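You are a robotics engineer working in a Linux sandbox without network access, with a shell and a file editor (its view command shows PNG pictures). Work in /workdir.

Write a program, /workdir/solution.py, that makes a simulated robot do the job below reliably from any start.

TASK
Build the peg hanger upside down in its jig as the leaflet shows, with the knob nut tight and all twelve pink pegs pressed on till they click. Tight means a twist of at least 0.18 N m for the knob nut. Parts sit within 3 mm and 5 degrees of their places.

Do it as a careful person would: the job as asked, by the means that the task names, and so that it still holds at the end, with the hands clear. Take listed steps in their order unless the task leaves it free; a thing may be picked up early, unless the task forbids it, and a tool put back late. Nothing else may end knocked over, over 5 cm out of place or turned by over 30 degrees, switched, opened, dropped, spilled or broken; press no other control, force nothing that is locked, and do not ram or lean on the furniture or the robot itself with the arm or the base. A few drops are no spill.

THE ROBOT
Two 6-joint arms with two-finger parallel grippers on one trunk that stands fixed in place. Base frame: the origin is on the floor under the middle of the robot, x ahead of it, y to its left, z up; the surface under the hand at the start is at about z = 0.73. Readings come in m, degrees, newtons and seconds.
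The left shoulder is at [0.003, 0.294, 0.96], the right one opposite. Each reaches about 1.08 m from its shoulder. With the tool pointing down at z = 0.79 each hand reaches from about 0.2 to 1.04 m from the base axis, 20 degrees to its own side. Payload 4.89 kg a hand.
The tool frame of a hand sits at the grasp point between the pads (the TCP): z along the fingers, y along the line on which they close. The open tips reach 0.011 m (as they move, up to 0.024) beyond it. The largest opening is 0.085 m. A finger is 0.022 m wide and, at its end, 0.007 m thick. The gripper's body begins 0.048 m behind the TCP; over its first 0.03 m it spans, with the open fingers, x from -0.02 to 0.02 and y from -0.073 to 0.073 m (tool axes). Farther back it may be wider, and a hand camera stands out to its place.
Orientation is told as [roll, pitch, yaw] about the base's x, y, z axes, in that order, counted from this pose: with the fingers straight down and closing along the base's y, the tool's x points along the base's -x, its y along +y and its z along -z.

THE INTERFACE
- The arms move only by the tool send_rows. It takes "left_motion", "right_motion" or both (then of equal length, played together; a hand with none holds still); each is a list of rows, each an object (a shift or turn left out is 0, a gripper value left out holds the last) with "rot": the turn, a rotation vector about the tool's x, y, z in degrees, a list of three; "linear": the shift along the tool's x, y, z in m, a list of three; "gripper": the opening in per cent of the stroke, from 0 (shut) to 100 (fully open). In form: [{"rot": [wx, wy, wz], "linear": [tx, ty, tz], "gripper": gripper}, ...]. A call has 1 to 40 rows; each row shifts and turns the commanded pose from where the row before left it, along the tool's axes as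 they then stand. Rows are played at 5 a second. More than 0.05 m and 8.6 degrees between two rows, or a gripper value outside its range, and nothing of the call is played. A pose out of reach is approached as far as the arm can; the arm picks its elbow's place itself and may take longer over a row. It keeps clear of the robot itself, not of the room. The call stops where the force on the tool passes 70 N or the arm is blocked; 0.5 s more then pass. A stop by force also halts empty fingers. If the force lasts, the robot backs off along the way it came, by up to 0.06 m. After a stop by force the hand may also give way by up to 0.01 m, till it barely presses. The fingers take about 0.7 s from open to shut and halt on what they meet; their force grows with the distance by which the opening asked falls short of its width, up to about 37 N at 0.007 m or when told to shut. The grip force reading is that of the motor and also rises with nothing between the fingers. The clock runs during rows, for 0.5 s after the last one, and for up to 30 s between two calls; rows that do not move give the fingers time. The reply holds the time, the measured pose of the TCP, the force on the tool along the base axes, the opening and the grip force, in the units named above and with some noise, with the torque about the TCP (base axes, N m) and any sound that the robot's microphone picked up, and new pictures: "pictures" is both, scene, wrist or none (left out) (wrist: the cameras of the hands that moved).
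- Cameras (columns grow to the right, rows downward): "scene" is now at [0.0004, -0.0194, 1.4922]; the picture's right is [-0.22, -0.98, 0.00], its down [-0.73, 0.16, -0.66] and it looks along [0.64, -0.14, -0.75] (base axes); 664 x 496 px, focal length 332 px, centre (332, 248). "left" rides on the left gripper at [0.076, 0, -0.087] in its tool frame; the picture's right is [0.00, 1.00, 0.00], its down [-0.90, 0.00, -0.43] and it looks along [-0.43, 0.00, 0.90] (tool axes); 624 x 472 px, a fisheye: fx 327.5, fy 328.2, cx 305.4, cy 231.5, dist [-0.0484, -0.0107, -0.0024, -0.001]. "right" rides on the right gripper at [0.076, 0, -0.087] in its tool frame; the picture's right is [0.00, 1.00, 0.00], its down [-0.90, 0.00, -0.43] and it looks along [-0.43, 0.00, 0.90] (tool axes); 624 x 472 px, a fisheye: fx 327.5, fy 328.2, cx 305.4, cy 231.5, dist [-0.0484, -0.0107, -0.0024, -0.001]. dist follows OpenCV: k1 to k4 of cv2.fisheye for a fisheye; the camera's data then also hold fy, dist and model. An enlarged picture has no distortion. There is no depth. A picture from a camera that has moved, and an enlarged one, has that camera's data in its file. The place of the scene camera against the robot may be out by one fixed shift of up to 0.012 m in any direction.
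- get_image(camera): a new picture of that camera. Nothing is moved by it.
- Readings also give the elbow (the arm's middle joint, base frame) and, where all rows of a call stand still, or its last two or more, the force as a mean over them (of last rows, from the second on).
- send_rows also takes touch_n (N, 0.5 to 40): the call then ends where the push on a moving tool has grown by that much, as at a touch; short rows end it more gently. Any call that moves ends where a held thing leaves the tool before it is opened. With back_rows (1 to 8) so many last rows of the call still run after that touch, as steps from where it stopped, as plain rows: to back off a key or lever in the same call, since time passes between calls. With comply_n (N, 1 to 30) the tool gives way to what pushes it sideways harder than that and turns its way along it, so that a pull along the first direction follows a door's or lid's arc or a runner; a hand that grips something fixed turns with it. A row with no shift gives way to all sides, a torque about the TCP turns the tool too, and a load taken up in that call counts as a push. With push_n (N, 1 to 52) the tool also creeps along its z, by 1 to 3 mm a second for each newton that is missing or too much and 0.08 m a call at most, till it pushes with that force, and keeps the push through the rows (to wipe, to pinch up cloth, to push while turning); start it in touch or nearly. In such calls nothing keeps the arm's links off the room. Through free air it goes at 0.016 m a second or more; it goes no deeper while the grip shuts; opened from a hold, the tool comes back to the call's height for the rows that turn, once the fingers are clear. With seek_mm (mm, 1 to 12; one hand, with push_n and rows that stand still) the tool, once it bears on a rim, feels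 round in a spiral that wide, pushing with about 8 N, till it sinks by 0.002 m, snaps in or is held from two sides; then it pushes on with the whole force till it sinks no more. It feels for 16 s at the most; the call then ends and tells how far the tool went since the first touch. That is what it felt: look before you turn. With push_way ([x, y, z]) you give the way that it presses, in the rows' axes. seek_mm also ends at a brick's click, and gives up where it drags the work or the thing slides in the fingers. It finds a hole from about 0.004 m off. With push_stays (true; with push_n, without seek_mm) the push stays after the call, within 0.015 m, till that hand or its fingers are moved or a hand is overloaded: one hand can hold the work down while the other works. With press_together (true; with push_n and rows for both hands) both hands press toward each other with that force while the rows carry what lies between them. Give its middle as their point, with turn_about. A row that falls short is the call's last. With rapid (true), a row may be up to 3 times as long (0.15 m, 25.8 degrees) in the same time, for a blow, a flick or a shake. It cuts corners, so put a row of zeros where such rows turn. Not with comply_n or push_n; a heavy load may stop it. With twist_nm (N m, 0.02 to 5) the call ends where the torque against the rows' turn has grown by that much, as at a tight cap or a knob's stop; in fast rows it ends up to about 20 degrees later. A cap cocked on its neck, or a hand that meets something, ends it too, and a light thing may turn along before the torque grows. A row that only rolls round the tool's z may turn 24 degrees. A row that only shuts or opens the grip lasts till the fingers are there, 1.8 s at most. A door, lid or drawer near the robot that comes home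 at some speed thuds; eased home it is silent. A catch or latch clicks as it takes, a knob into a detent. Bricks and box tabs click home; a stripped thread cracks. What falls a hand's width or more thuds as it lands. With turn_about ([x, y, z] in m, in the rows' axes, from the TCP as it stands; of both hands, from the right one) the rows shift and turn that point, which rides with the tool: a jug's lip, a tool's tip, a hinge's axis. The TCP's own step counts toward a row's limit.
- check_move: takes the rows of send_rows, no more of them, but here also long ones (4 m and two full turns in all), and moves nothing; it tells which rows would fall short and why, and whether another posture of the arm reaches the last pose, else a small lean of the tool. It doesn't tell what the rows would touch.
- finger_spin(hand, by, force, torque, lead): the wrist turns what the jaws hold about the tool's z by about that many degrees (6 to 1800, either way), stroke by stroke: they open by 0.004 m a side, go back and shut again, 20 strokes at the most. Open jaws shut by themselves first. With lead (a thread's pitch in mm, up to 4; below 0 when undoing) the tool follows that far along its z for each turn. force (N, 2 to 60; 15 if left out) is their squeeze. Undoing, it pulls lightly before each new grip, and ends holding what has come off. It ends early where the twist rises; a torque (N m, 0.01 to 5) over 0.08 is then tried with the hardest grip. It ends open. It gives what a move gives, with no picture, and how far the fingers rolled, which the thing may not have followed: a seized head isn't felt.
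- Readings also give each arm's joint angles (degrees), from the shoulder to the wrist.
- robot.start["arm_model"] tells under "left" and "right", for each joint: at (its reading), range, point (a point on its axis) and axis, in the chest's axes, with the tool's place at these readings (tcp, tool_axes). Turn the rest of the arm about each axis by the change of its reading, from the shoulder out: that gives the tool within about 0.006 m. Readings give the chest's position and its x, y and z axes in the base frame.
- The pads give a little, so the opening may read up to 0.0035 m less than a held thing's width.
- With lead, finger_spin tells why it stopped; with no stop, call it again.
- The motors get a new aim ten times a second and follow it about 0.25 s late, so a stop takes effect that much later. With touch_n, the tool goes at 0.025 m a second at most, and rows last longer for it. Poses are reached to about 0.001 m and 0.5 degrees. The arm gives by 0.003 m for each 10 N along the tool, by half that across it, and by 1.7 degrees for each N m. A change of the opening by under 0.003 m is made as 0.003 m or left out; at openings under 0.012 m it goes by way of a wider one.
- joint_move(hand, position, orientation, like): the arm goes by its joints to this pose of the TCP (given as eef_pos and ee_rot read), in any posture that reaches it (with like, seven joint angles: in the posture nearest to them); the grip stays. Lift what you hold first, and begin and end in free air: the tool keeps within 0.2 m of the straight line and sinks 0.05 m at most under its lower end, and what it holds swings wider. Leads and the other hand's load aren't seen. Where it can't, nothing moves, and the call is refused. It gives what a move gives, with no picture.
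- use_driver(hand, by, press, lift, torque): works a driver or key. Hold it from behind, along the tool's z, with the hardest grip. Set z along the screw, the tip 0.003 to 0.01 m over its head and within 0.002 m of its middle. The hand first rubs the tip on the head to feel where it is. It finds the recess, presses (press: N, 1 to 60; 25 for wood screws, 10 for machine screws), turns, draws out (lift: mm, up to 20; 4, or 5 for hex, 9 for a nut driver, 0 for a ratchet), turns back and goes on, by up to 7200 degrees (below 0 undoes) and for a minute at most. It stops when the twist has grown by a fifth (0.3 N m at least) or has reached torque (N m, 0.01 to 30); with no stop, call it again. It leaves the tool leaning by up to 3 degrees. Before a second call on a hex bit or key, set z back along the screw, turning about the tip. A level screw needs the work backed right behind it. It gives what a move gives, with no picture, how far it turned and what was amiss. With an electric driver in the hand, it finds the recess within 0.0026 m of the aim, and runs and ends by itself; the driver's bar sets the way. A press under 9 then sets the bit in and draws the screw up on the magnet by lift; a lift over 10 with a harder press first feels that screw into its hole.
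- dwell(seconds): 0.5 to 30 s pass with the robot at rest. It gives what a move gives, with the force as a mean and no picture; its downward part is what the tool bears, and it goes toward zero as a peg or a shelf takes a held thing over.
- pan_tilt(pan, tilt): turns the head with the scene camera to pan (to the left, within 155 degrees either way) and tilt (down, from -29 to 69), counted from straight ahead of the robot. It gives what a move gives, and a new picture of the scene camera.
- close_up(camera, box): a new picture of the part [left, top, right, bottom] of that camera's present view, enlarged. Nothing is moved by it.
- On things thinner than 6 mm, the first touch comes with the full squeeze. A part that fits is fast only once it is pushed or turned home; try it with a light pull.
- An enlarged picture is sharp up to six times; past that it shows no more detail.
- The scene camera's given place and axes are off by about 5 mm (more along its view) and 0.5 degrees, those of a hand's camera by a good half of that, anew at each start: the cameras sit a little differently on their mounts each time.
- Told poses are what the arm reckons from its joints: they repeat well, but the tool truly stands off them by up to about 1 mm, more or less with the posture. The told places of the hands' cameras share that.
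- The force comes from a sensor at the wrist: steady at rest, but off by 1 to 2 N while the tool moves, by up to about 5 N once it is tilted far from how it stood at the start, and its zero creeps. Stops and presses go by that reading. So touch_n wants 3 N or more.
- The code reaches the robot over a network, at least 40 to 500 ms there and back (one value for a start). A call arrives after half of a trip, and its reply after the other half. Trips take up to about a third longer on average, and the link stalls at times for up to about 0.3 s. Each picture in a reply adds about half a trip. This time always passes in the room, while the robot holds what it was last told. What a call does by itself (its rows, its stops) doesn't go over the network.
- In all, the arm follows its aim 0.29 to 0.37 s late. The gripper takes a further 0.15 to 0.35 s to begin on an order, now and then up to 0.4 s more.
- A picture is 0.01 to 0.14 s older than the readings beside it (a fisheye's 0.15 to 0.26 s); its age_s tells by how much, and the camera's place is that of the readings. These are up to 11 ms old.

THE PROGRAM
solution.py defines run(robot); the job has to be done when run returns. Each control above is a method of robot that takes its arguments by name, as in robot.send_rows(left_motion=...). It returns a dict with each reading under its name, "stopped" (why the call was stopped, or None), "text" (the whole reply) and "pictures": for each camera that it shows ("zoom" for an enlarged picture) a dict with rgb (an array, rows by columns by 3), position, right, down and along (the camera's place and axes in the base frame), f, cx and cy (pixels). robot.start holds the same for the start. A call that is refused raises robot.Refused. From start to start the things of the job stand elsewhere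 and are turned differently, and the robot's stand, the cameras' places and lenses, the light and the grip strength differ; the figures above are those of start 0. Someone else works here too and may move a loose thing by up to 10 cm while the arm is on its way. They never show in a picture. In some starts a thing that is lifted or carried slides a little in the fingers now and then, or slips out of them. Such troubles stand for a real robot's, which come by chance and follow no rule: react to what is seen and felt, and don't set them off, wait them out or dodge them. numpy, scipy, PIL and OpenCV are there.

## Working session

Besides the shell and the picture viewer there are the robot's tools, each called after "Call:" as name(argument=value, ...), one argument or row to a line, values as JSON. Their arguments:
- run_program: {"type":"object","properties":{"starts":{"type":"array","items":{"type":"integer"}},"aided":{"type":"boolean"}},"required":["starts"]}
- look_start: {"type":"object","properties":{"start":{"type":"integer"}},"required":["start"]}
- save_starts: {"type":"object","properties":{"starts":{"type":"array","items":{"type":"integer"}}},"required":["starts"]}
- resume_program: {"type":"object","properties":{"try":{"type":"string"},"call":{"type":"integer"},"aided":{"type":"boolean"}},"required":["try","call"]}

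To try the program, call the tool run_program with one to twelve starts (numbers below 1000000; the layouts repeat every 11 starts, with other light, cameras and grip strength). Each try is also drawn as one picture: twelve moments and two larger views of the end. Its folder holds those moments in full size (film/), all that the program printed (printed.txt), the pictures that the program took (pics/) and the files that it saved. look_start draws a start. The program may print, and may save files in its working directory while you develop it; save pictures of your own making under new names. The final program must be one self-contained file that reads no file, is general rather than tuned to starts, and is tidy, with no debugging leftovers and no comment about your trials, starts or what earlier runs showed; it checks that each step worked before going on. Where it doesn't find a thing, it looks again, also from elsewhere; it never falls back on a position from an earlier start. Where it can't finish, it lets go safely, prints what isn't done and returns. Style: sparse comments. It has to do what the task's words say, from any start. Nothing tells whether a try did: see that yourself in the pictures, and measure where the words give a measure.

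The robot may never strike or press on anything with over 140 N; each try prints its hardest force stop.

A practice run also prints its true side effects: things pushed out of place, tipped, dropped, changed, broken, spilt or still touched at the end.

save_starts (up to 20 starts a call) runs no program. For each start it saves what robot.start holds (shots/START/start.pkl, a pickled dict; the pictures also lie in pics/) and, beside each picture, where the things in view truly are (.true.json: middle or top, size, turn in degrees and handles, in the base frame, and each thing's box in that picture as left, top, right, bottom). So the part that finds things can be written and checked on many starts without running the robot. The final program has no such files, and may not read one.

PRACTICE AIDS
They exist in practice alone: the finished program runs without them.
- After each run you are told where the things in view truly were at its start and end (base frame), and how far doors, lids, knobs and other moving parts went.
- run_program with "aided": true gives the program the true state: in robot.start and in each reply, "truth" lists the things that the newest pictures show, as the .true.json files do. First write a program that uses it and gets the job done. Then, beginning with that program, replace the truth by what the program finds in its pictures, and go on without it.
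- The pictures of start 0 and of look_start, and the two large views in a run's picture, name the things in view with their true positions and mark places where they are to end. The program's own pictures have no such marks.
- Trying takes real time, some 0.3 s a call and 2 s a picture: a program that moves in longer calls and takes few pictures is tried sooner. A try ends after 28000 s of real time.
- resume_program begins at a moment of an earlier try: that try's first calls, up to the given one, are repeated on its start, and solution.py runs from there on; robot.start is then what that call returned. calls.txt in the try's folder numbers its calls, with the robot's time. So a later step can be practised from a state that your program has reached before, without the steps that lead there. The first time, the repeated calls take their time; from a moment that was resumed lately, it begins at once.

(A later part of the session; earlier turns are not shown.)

```bash
cd /workdir; mkdir -p dev; cat > dev/base.py <<'EOF'
import numpy as np, pickle, cv2
from PIL import Image
from scipy.spatial.transform import Rotation as Rot
R0=np.diag([-1.,1.,-1.])
def ori(yaw=0,pitch=0,roll=0):
    return Rot.from_euler('xyz',[roll,pitch,yaw],degrees=True).as_matrix()@R0
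class Rig:
    def __init__(s,robot):
        s.robot=robot; s.last=robot.start; s.n=0
    def pose(s,h):
        r=s.last[h+'_ee_rot']
        return np.array(s.last[h+'_eef_pos']),ori(r[2],r[1],r[0])
    def call(s,name,**k):
        r=getattr(s.robot,name)(**k)
        if 'left_eef_pos' in r: s.last=r
        return r
    def rows(s,h,p,R=None,g=None,step=0.04,ang=8.0):
        p0,Ra=s.pose(h)
        if R is None: R=Ra
        p=np.array(p,float)
        rv=Rot.from_matrix(Ra.T@R).as_rotvec(degrees=True)
        n=max(1,int(np.ceil(max(np.linalg.norm(p-p0)/step,np.linalg.norm(rv)/ang))))
        out=[];Rc=Ra
        for i in range(n):
            row={'linear':(Rc.T@(p-p0)/n).tolist(),'rot':(rv/n).tolist()}
            if g is not None: row['gripper']=g
            out.append(row); Rc=Rc@Rot.from_rotvec(rv/n,degrees=True).as_matrix()
        return out
    def go(s,h,p,R=None,g=None,step=0.04,still=0,**k):
        rows=s.rows(h,p,R,g,step)+[{}]*still
        for i in range(0,len(rows),40):
            r=s.call('send_rows',**{h+'_motion':rows[i:i+40]},**k)
            if r['stopped']: break
        s.show(h,'go %s'%np.round(p,4))
        return r
    def show(s,h,tag=''):
        r=s.last
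        print(tag,'t',r['time'],r[h+'_eef_pos'],r[h+'_ee_rot'],'F',r[h+'_contact_force'],'T',r[h+'_torque'],'w',r[h+'_width'],r[h+'_gripper_force'],'|',r['stopped'],{k:v for k,v in r.items() if k not in s.robot.start and k!='truth'})
    def grip(s,h,g,n=1):
        r=s.call('send_rows',**{h+'_motion':[{'gripper':g}]*n}); s.show(h,'grip %s'%g); return r
    def keep(s,pic,name):
        Image.fromarray(pic['rgb']).save(name+'.png')
        d=dict(pic); d['read']={k:v for k,v in s.last.items() if k not in('pictures','text')}
        pickle.dump(d,open(name+'.pkl','wb')); return pic
    def shot(s,cam,name):
        return s.keep(s.call('get_image',camera=cam)['pictures'][cam],name)
    def zoom(s,cam,box,name):
        return s.keep(s.call('close_up',camera=cam,box=[int(b) for b in box])['pictures']['zoom'],name)
    def look(s,h,target,dist,yaw=0,pitch=25.5):
        R=ori(yaw,pitch)
        a=R@np.array([-0.43,0,0.903])
        p=np.array(target)-a*dist-R@np.array([0.076,0,-0.087])
        return s.go(h,p,R,still=2)
EOF
cat > dev/e1.py <<'EOF'
def run(robot):
    g=Rig(robot)
    print(robot.start.get('truth'))
    r=g.go('left',[0.45,0.25,1.05],ori())
    print(r['text']); print(r.keys())
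    z=g.zoom('scene',[235,105,405,255],'leaf_scene'); print({k:(v if k!='rgb' else v.shape) for k,v in z.items()})
    g.zoom('scene',[265,215,405,335],'jig_scene')
    g.zoom('scene',[380,205,500,345],'rack_scene')
    g.look('right',[0.78,-0.16,0.87],0.33,0,-25)
    g.shot('right','leaf_r')
    z=g.zoom('right',[120,60,320,240],'leaf_r1'); print({k:(v if k!='rgb' else v.shape) for k,v in z.items()})
    g.zoom('right',[300,60,500,240],'leaf_r2')
    g.zoom('right',[120,200,320,380],'leaf_r3')
    g.zoom('right',[300,200,500,380],'leaf_r4')
    g.look('right',[0.48,-0.13,0.82],0.28,0,25.5)
    g.shot('right','jig_top')
    g.zoom('right',[225,171,385,291],'hub_top')
    g.look('right',[0.48,-0.13,0.82],0.25,0,-25)
    g.shot('right','jig_side')
    g.zoom('right',[225,171,385,291],'hub_side')
    g.go('right',[0.45,-0.4,1.0],ori())
    g.look('right',[0.5,-0.41,0.78],0.22,0,25.5)
    g.shot('right','rack_top')
    g.zoom('right',[245,186,365,276],'peg_top')
    g.look('right',[0.5,-0.41,0.77],0.22,0,-20)
    g.shot('right','rack_side')
    g.zoom('right',[225,171,385,291],'peg_side')
    g.look('right',[0.372,-0.42,0.74],0.25,0,0)
    g.shot('right','cover')
    g.zoom('right',[340,171,500,291],'cover_z')
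    g.zoom('right',[130,191,234,271],'nut_z')
    g.look('left',[0.423,0.141,0.74],0.25,0,25.5)
    g.shot('left','arm_top')
    g.zoom('left',[175,131,435,331],'arm_topz')
    g.look('left',[0.423,0.141,0.74],0.25,-80,-15)
    g.shot('left','arm_side')
    g.zoom('left',[195,151,415,311],'arm_sidez')
EOF
cat dev/base.py dev/e1.py > solution.py
```

```text
(no output)
```

View /workdir/runs/002_start1/pics/000_scene.png

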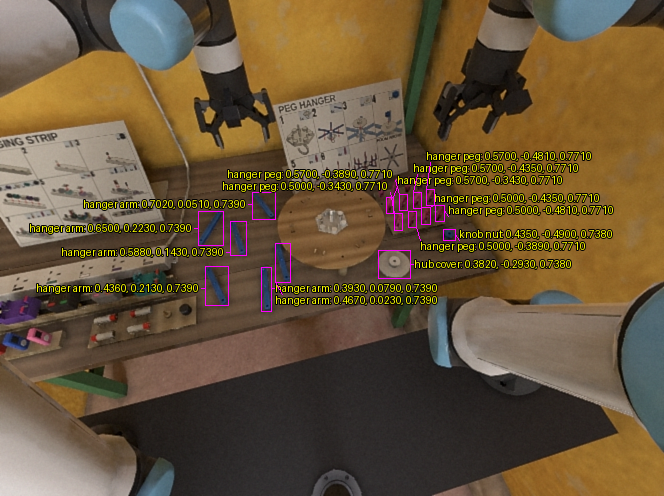

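Call:
run_program(
  starts=[0],
  aided=true,
)

```text
start 0: the program ran to its end; ended at 35 s after 33 calls; force stops 0; side effects: none; picture: runs/003_start0/film.png
truly, at the start (base frame, m): hanger arm middle [0.394, 0.041, 0.739], turned -21.0 degrees; hanger arm middle [0.423, 0.141, 0.739], turned -8.0 degrees; hanger arm middle [0.435, 0.232, 0.739], turned 15.0 degrees; hanger arm middle [0.573, 0.032, 0.739], turned 8.0 degrees; hanger arm middle [0.686, 0.133, 0.739], turned 23.0 degrees; hanger arm middle [0.641, 0.224, 0.739], turned 19.0 degrees; hub cover middle [0.371, -0.33, 0.738], turned -73.0 degrees; knob nut middle [0.374, -0.518, 0.738], turned -118.0 degrees; hanger peg middle [0.5, -0.343, 0.771], turned -90.0 degrees; hanger peg middle [0.5, -0.389, 0.771], turned -90.0 degrees; hanger peg middle [0.5, -0.435, 0.771], turned -90.0 degrees; hanger peg middle [0.5, -0.481, 0.771], turned -90.0 degrees; hanger peg middle [0.57, -0.343, 0.771], turned -90.0 degrees; hanger peg middle [0.57, -0.389, 0.771], turned -90.0 degrees; hanger peg middle [0.57, -0.435, 0.771], turned -90.0 degrees; hanger peg middle [0.57, -0.481, 0.771], turned -90.0 degrees
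truly, at the end (base frame, m): hanger arm middle [0.394, 0.041, 0.739], turned -21.0 degrees; hanger arm middle [0.423, 0.141, 0.739], turned -8.0 degrees; hanger arm middle [0.435, 0.232, 0.739], turned 15.0 degrees; hanger arm middle [0.573, 0.032, 0.739], turned 8.0 degrees; hanger arm middle [0.686, 0.133, 0.739], turned 23.0 degrees; hanger arm middle [0.641, 0.224, 0.739], turned 19.0 degrees; hub cover middle [0.371, -0.33, 0.738], turned -73.0 degrees; knob nut middle [0.374, -0.518, 0.738], turned -118.0 degrees; hanger peg middle [0.5, -0.343, 0.771], turned -90.0 degrees; hanger peg middle [0.5, -0.389, 0.771], turned -90.0 degrees; hanger peg middle [0.5, -0.435, 0.771], turned -90.0 degrees; hanger peg middle [0.5, -0.481, 0.771], turned -90.0 degrees; hanger peg middle [0.57, -0.343, 0.771], turned -90.0 degrees; hanger peg middle [0.57, -0.389, 0.771], turned -90.0 degrees; hanger peg middle [0.57, -0.435, 0.771], turned -90.0 degrees; hanger peg middle [0.57, -0.481, 0.771], turned -90.0 degrees
osition': array([ 0.524 , -0.1603,  1.0804]), 'right': array([0.0036, 1.    , 0.001 ]), 'down': array([ 0.6356, -0.0032,  0.772 ]), 'along': array([ 0.772 , -0.0022, -0.6356]), 'f': 774.7, 'cx': 585.1, 'cy': 570.3, 'age_s': 0.217, 'rgb': (624, 624, 3)}
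go [ 0.5113 -0.13    0.9888] t 11.3 [0.5119, -0.1304, 0.9891] [-0.1, 25.5, -0.2] F [0.6, -0.9, -0.5] T [0.13, 0.11, -0.09] w 0.0851 0.1 | None {'left_mean force': [0.11, -0.25, -0.11], 'right_mean force': [0.06, -0.51, -0.25], "right joints allow a turn about the tool's z of": [160.0, -180.0]}
go [ 0.3928 -0.13    0.9324] t 14.9 [0.3931, -0.1308, 0.9319] [0.1, -25.0, 0.1] F [-0.1, -0.8, 1.2] T [0.11, 0.05, 0.06] w 0.0851 0.1 | None {'left_mean force': [0.02, -0.02, -0.23], 'right_mean force': [-0.27, -0.64, 1.44], "right joints allow a turn about the tool's z of": [140.0, -200.0]}
go [ 0.45 -0.4   1.  ] t 18.3 [0.4494, -0.4006, 1.0001] [0.0, -0.2, 0.2] F [-0.1, -0.4, 0.2] T [0.03, -0.02, -0.01] w 0.0851 0.0 | None {"right joints allow a turn about the tool's z of": [190.0, -150.0]}
go [ 0.5313 -0.41    0.8888] t 20.3 [0.5318, -0.4097, 0.8885] [-0.4, 25.7, -0.4] F [0.1, -0.9, -0.4] T [0.12, 0.06, -0.09] w 0.0851 0.1 | None {'left_mean force': [0.24, 0.29, -0.14], 'right_mean force': [0.66, -0.74, -0.37], "right joints allow a turn about the tool's z of": [180.0, -160.0]}
go [ 0.4443 -0.41    0.8686] t 23.7 [0.4444, -0.4106, 0.8688] [0.2, -20.0, -0.1] F [0.0, -0.1, 0.6] T [0.03, 0.03, 0.02] w 0.0851 0.1 | None {'left_mean force': [0.41, 0.32, -0.28], 'right_mean force': [-0.12, -0.22, 1.13], "right joints allow a turn about the tool's z of": [190.0, -150.0]}
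go [ 0.3405 -0.42    0.8788] t 26.5 [0.3405, -0.4196, 0.8787] [0.0, -0.3, 0.0] F [0.5, -0.5, 0.4] T [0.08, 0.06, -0.02] w 0.0851 0.0 | None {'left_mean force': [0.12, 0.57, -0.3], 'right_mean force': [-0.69, -0.5, 0.09], "right joints allow a turn about the tool's z of": [200.0, -140.0]}
go [0.4543 0.141  0.8788] t 30.4 [0.4545, 0.1408, 0.8793] [-0.3, 25.2, -0.2] F [-0.5, 0.6, 0.3] T [-0.09, -0.07, 0.02] w 0.0851 0.0 | None {'left_mean force': [-0.2, 0.25, -0.26], 'right_mean force': [0.49, -0.52, 0.47], "left joints allow a turn about the tool's z of": [190.0, -160.0]}
go [0.4115 0.2063 0.8659] t 34.7 [0.4118, 0.2063, 0.8662] [-0.2, -14.7, -79.9] F [-0.3, 0.9, -0.1] T [-0.13, -0.04, -0.01] w 0.0851 0.1 | None {'left_mean force': [-0.27, 1.0, -0.09], 'right_mean force': [0.54, -0.57, 0.46], "left joints allow a turn about the tool's z of": [90.0, -250.0]}
```

```bash
cd /workdir; ls runs/003_start0 runs/003_start0/pics; cut -c1-900 runs/003_start0/printed.txt | head -40; cat runs/003_start0/calls.txt | cut -c1-200
```

```text
runs/003_start0:
arm_side.pkl
arm_side.png
arm_sidez.pkl
arm_sidez.png
arm_top.pkl
arm_top.png
arm_topz.pkl
arm_topz.png
calls.txt
cover.pkl
cover.png
cover_z.pkl
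cover_z.png
film
film.png
hub_side.pkl
hub_side.png
hub_top.pkl
hub_top.png
jig_scene.pkl
jig_scene.png
jig_side.pkl
jig_side.png
jig_top.pkl
jig_top.png
leaf_r.pkl
leaf_r.png
leaf_r1.pkl
leaf_r1.png
leaf_r2.pkl
leaf_r2.png
leaf_r3.pkl
leaf_r3.png
leaf_r4.pkl
leaf_r4.png
leaf_scene.pkl
leaf_scene.png
nut_z.pkl
nut_z.png
peg_side.pkl
peg_side.png
peg_top.pkl
peg_top.png
pics
printed.txt
rack_scene.pkl
rack_scene.png
rack_side.pkl
rack_side.png
rack_top.pkl
rack_top.png
solution.py

runs/003_start0/pics:
000_left.json
000_left.png
000_right.json
000_right.png
000_scene.json
000_scene.png
002_zoom.json
002_zoom.png
003_zoom.json
003_zoom.png
004_zoom.json
004_zoom.png
007_right.json
007_right.png
008_zoom.json
008_zoom.png
009_zoom.json
009_zoom.png
010_zoom.json
010_zoom.png
011_zoom.json
011_zoom.png
014_right.json
014_right.png
015_zoom.json
015_zoom.png
017_right.json
017_right.png
018_zoom.json
018_zoom.png
022_right.json
022_right.png
023_zoom.json
023_zoom.png
026_right.json
026_right.png
027_zoom.json
027_zoom.png
029_right.json
029_right.png
030_zoom.json
030_zoom.png
031_zoom.json
031_zoom.png
034_left.json
034_left.png
035_zoom.json
035_zoom.png
037_left.json
037_left.png
038_zoom.json
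038_zoom.png
[{'name': 'hanger arm', 'centre': [0.394, 0.041, 0.739], 'size': [0.13, 0.016, 0.018], 'yaw': -21.0, 'tilt': 0, 'foot_top_z': [0.73, 0.748]}, {'name': 'hanger arm', 'centre': [0.423, 0.141, 0.739], 'size': [0.13, 0.016, 0.018], 'yaw': -8.0, 'tilt': 0, 'foot_top_z': [0.73, 0.748]}, {'name': 'hanger arm', 'centre': [0.435, 0.232, 0.739], 'size': [0.13, 0.016, 0.018], 'yaw': 15.0, 'tilt': 0, 'foot_top_z': [0.73, 0.748]}, {'name': 'hanger arm', 'centre': [0.573, 0.032, 0.739], 'size': [0.13, 0.016, 0.018], 'yaw': 8.0, 'tilt': 0, 'foot_top_z': [0.73, 0.748]}, {'name': 'hanger arm', 'centre': [0.686, 0.133, 0.739], 'size': [0.13, 0.016, 0.018], 'yaw': 23.0, 'tilt': 0, 'foot_top_z': [0.73, 0.748]}, {'name': 'hanger arm', 'centre': [0.641, 0.224, 0.739], 'size': [0.13, 0.016, 0.018], 'yaw': 19.0, 'tilt': 0, 'foot_top_z': [0.73, 0.748]}, {'name': 'hub cover', 'centre': [0.371, -0.33, 0.738], 'siz
go [0.45 0.25 1.05] t 2.0 [0.4496, 0.2493, 1.0492] [-0.1, -0.1, 0.0] F [0.4, -0.2, -0.3] T [0.06, 0.06, 0.0] w 0.0851 0.0 | None {"left joints allow a turn about the tool's z of": [180.0, -170.0]}
time: 2.0
left_eef_pos: [0.4496, 0.2493, 1.0492]
left_ee_rot: [-0.1, -0.1, 0.0]
left_contact_force: [0.4, -0.2, -0.3]
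left_torque: [0.06, 0.06, 0.0]
left_width: 0.0851
left_gripper_force: 0.0
left_joint angles: [5.3, -10.7, 0.0, 113.5, 102.8, 89.9, 5.3]
left_elbow: [-0.019, 0.4199, 1.378]
right_eef_pos: [0.5335, -0.434, 1.0661]
right_ee_rot: [0.1, 0.1, 0.0]
right_contact_force: [-0.1, 0.2, 0.1]
right_torque: [-0.02, -0.01, 0.0]
right_width: 0.0851
right_gripper_force: 0.0
right_joint angles: [-18.2, -4.1, 0.0, 105.2, 101.0, 89.9, -18.2]
right_elbow: [0.034, -0.4041, 1.3838]
left joints allow a turn about the tool's z of: [180.0, -170.0]
chest position: [-0.0001, 0.0001, 0.9601]
chest axes: [[1.0, 0.0001, 0.0], [-0.0001, 1.0, -0.0001], [0.0, 0.0001, 1.0]]
head pan, tilt: [-12.7, 48.7]
dict_keys(['stopped', 'text', 'time', 'left_eef_pos', 'left_ee_rot', 'left_contact_force', 'left_torque', 'left_width', 'left_gripper_force', 'left_joint angles', 'left_elbow', 'right_eef_pos', 'right_ee_rot', 'right_contact_force', 'right_torque', 'right_width', 'right_gripper_force', 'right_joint angles', 'right_elbow', "left joints allow a turn about the tool's z of", 'chest position', 'chest axes', 'head pan, tilt', 'truth', 'pictures'])
{'position': array([ 4.0000e-04, -1.9400e-02,  1.4922e+00]), 'right': array([-0.2191, -0.9757,  0.    ]), 'down': array([-0.7325,  0.1645, -0.6606]), 'along': array([ 0.6445, -0.1447, -0.7508]), 'f': 1099.3, 'cx': 371.7, 'cy': 472.9, 'age_s': 0.045, 'rgb': (496, 664, 3)}
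go [ 0.6311 -0.16    1.0334] t 6.2 [0.6305, -0.1603, 1.0333] [0.1, -24.9, -0.2] F [-0.5, -0.7, 0.7] T [0.09, -0.02, 0.08] w 0.0851 0.0 | None {'left_mean force': [0.14, -0.31, -0.08], 'right_mean force': [-0.12, -0.24, 1.08], "right joints allow a turn about the tool's z of": [160.0, -180.0]}
{'position': array([ 0.524 , -0.1603,  1.0804]), 'right': array([0.0036, 1.    , 0.001 ]), 'down': array([ 0.6356, -0.0032,  0.772 ]), 'along': array([ 0.772 , -0.0022, -0.6356]), 'f': 774.7, 'cx': 585.1, 'cy': 570.3, 'age_s': 0.217, 'rgb': (624, 624, 3)}
go [ 0.5113 -0.13    0.9888] t 11.3 [0.5119, -0.1304, 0.9891] [-0.1, 25.5, -0.2] F [0.6, -0.9, -0.5] T [0.13, 0.11, -0.09] w 0.0851 0.1 | None {'left_mean force': [0.11, -0.25, -0.11], 'right_mean force': [0.06, -0.51, -0.25], "right joints allow a turn about the tool's z of": [160.0, -180.0]}
go [ 0.3928 -0.13    0.9324] t 14.9 [0.3931, -0.1308, 0.9319] [0.1, -25.0, 0.1] F [-0.1, -0.8, 1.2] T [0.11, 0.05, 0.06] w 0.0851 0.1 | None {'left_mean force': [0.02, -0.02, -0.23], 'right_mean force': [-0.27, -0.64, 1.44], "right joints allow a turn about the tool's z of": [140.0, -200.0]}
go [ 0.45 -0.4   1.  ] t 18.3 [0.4494, -0.4006, 1.0001] [0.0, -0.2, 0.2] F [-0.1, -0.4, 0.2] T [0.03, -0.02, -0.01] w 0.0851 0.0 | None {"right joints allow a turn about the tool's z of": [190.0, -150.0]}
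go [ 0.5313 -0.41    0.8888] t 20.3 [0.5318, -0.4097, 0.8885] [-0.4, 25.7, -0.4] F [0.1, -0.9, -0.4] T [0.12, 0.06, -0.09] w 0.0851 0.1 | None {'left_mean force': [0.24, 0.29, -0.14], 'right_mean force': [0.66, -0.74, -0.37], "right joints allow a turn about the tool's z of": [180.0, -160.0]}
go [ 0.4443 -0.41    0.8686] t 23.7 [0.4444, -0.4106, 0.8688] [0.2, -20.0, -0.1] F [0.0, -0.1, 0.6] T [0.03, 0.03, 0.02] w 0.0851 0.1 | None {'left_mean force': [0.41, 0.32, -0.28], 'right_mean force': [-0.12, -0.22, 1.13], "right joints allow a turn about the tool's z of": [190.0, -150.0]}
go [ 0.3405 -0.42    0.8788] t 26.5 [0.3405, -0.4196, 0.8787] [0.0, -0.3, 0.0] F [0.5, -0.5, 0.4] T [0.08, 0.06, -0.02] w 0.0851 0.0 | None {'left_mean force': [0.12, 0.57, -0.3], 'right_mean force': [-0.69, -0.5, 0.09], "right joints allow a turn about the tool's z of": [200.0, -140.0]}
go [0.4543 0.141  0.8788] t 30.4 [0.4545, 0.1408, 0.8793] [-0.3, 25.2, -0.2] F [-0.5, 0.6, 0.3] T [-0.09, -0.07, 0.02] w 0.0851 0.0 | None {'left_mean force': [-0.2, 0.25, -0.26], 'right_mean force': [0.49, -0.52, 0.47], "left joints allow a turn about the tool's z of": [190.0, -160.0]}
go [0.4115 0.2063 0.8659] t 34.7 [0.4118, 0.2063, 0.8662] [-0.2, -14.7, -79.9] F [-0.3, 0.9, -0.1] T [-0.13, -0.04, -0.01] w 0.0851 0.1 | None {'left_mean force': [-0.27, 1.0, -0.09], 'right_mean force': [0.54, -0.57, 0.46], "left joints allow a turn about the tool's z of": [90.0, -250.0]}
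1 2.0 s send_rows
2 2.2 s close_up
3 2.6 s close_up
4 3.1 s close_up
5 6.2 s send_rows
6 6.4 s get_image
7 6.8 s close_up
8 7.3 s close_up
9 7.8 s close_up
10 8.3 s close_up
11 11.3 s send_rows
12 11.5 s get_image
13 11.9 s close_up
14 14.9 s send_rows
15 15.1 s get_image
16 15.5 s close_up
17 18.3 s send_rows
18 20.3 s send_rows
19 20.5 s get_image
20 20.9 s close_up
21 23.7 s send_rows
22 23.9 s get_image
23 24.3 s close_up
24 26.5 s send_rows
25 26.6 s get_image
26 27.1 s close_up
27 27.6 s close_up
28 30.4 s send_rows
29 30.5 s get_image
30 31.0 s close_up
31 34.7 s send_rows
32 34.9 s get_image
33 35.3 s close_up
```

View /workdir/runs/003_start0/leaf_scene.png

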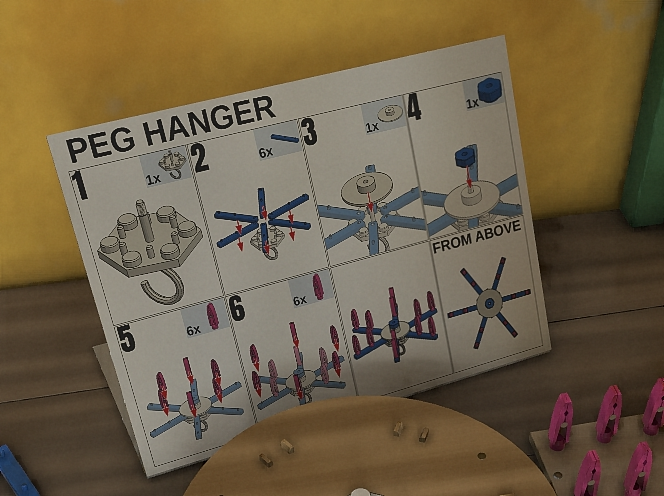

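```bash
cd /workdir; cat > dev/mont.py <<'EOF'
import sys
from PIL import Image, ImageDraw
def mont(out,files,cols=3,rot=0,scale=1.0):
    ims=[Image.open(f).convert('RGB') for f in files]
    ims=[i.rotate(rot).resize((int(i.width*scale),int(i.height*scale)),Image.LANCZOS) for i in ims]
    w=max(i.width for i in ims);h=max(i.height for i in ims)
    W=Image.new('RGB',(w*cols,h*((len(ims)+cols-1)//cols)))
    for k,(i,f) in enumerate(zip(ims,files)):
        ImageDraw.Draw(i).text((3,3),'/'.join(f.split('/')[-2:]),fill=(255,255,0))
        W.paste(i,((k%cols)*w,(k//cols)*h))
    W.save(out)
if __name__=='__main__':
    mont(sys.argv[1],sys.argv[5:],int(sys.argv[2]),int(sys.argv[3]),float(sys.argv[4]))
EOF
R=runs/003_start0; python3 dev/mont.py v/a.png 2 180 1 $R/leaf_r4.png $R/leaf_r3.png $R/leaf_r2.png $R/leaf_r1.png; python3 dev/mont.py v/b.png 3 0 1 $R/{jig_scene,jig_top,hub_top,rack_scene,jig_side,hub_side}.png;  python3 dev/mont.py v/c.png 3 180 1 $R/{rack_top,peg_top,rack_side,peg_side,cover_z,nut_z}.png; python3 dev/mont.py v/d.png 3 180 1 $R/{cover,arm_top,arm_topz,leaf_r,arm_side,arm_sidez}.png
```

```text
(no output)
```

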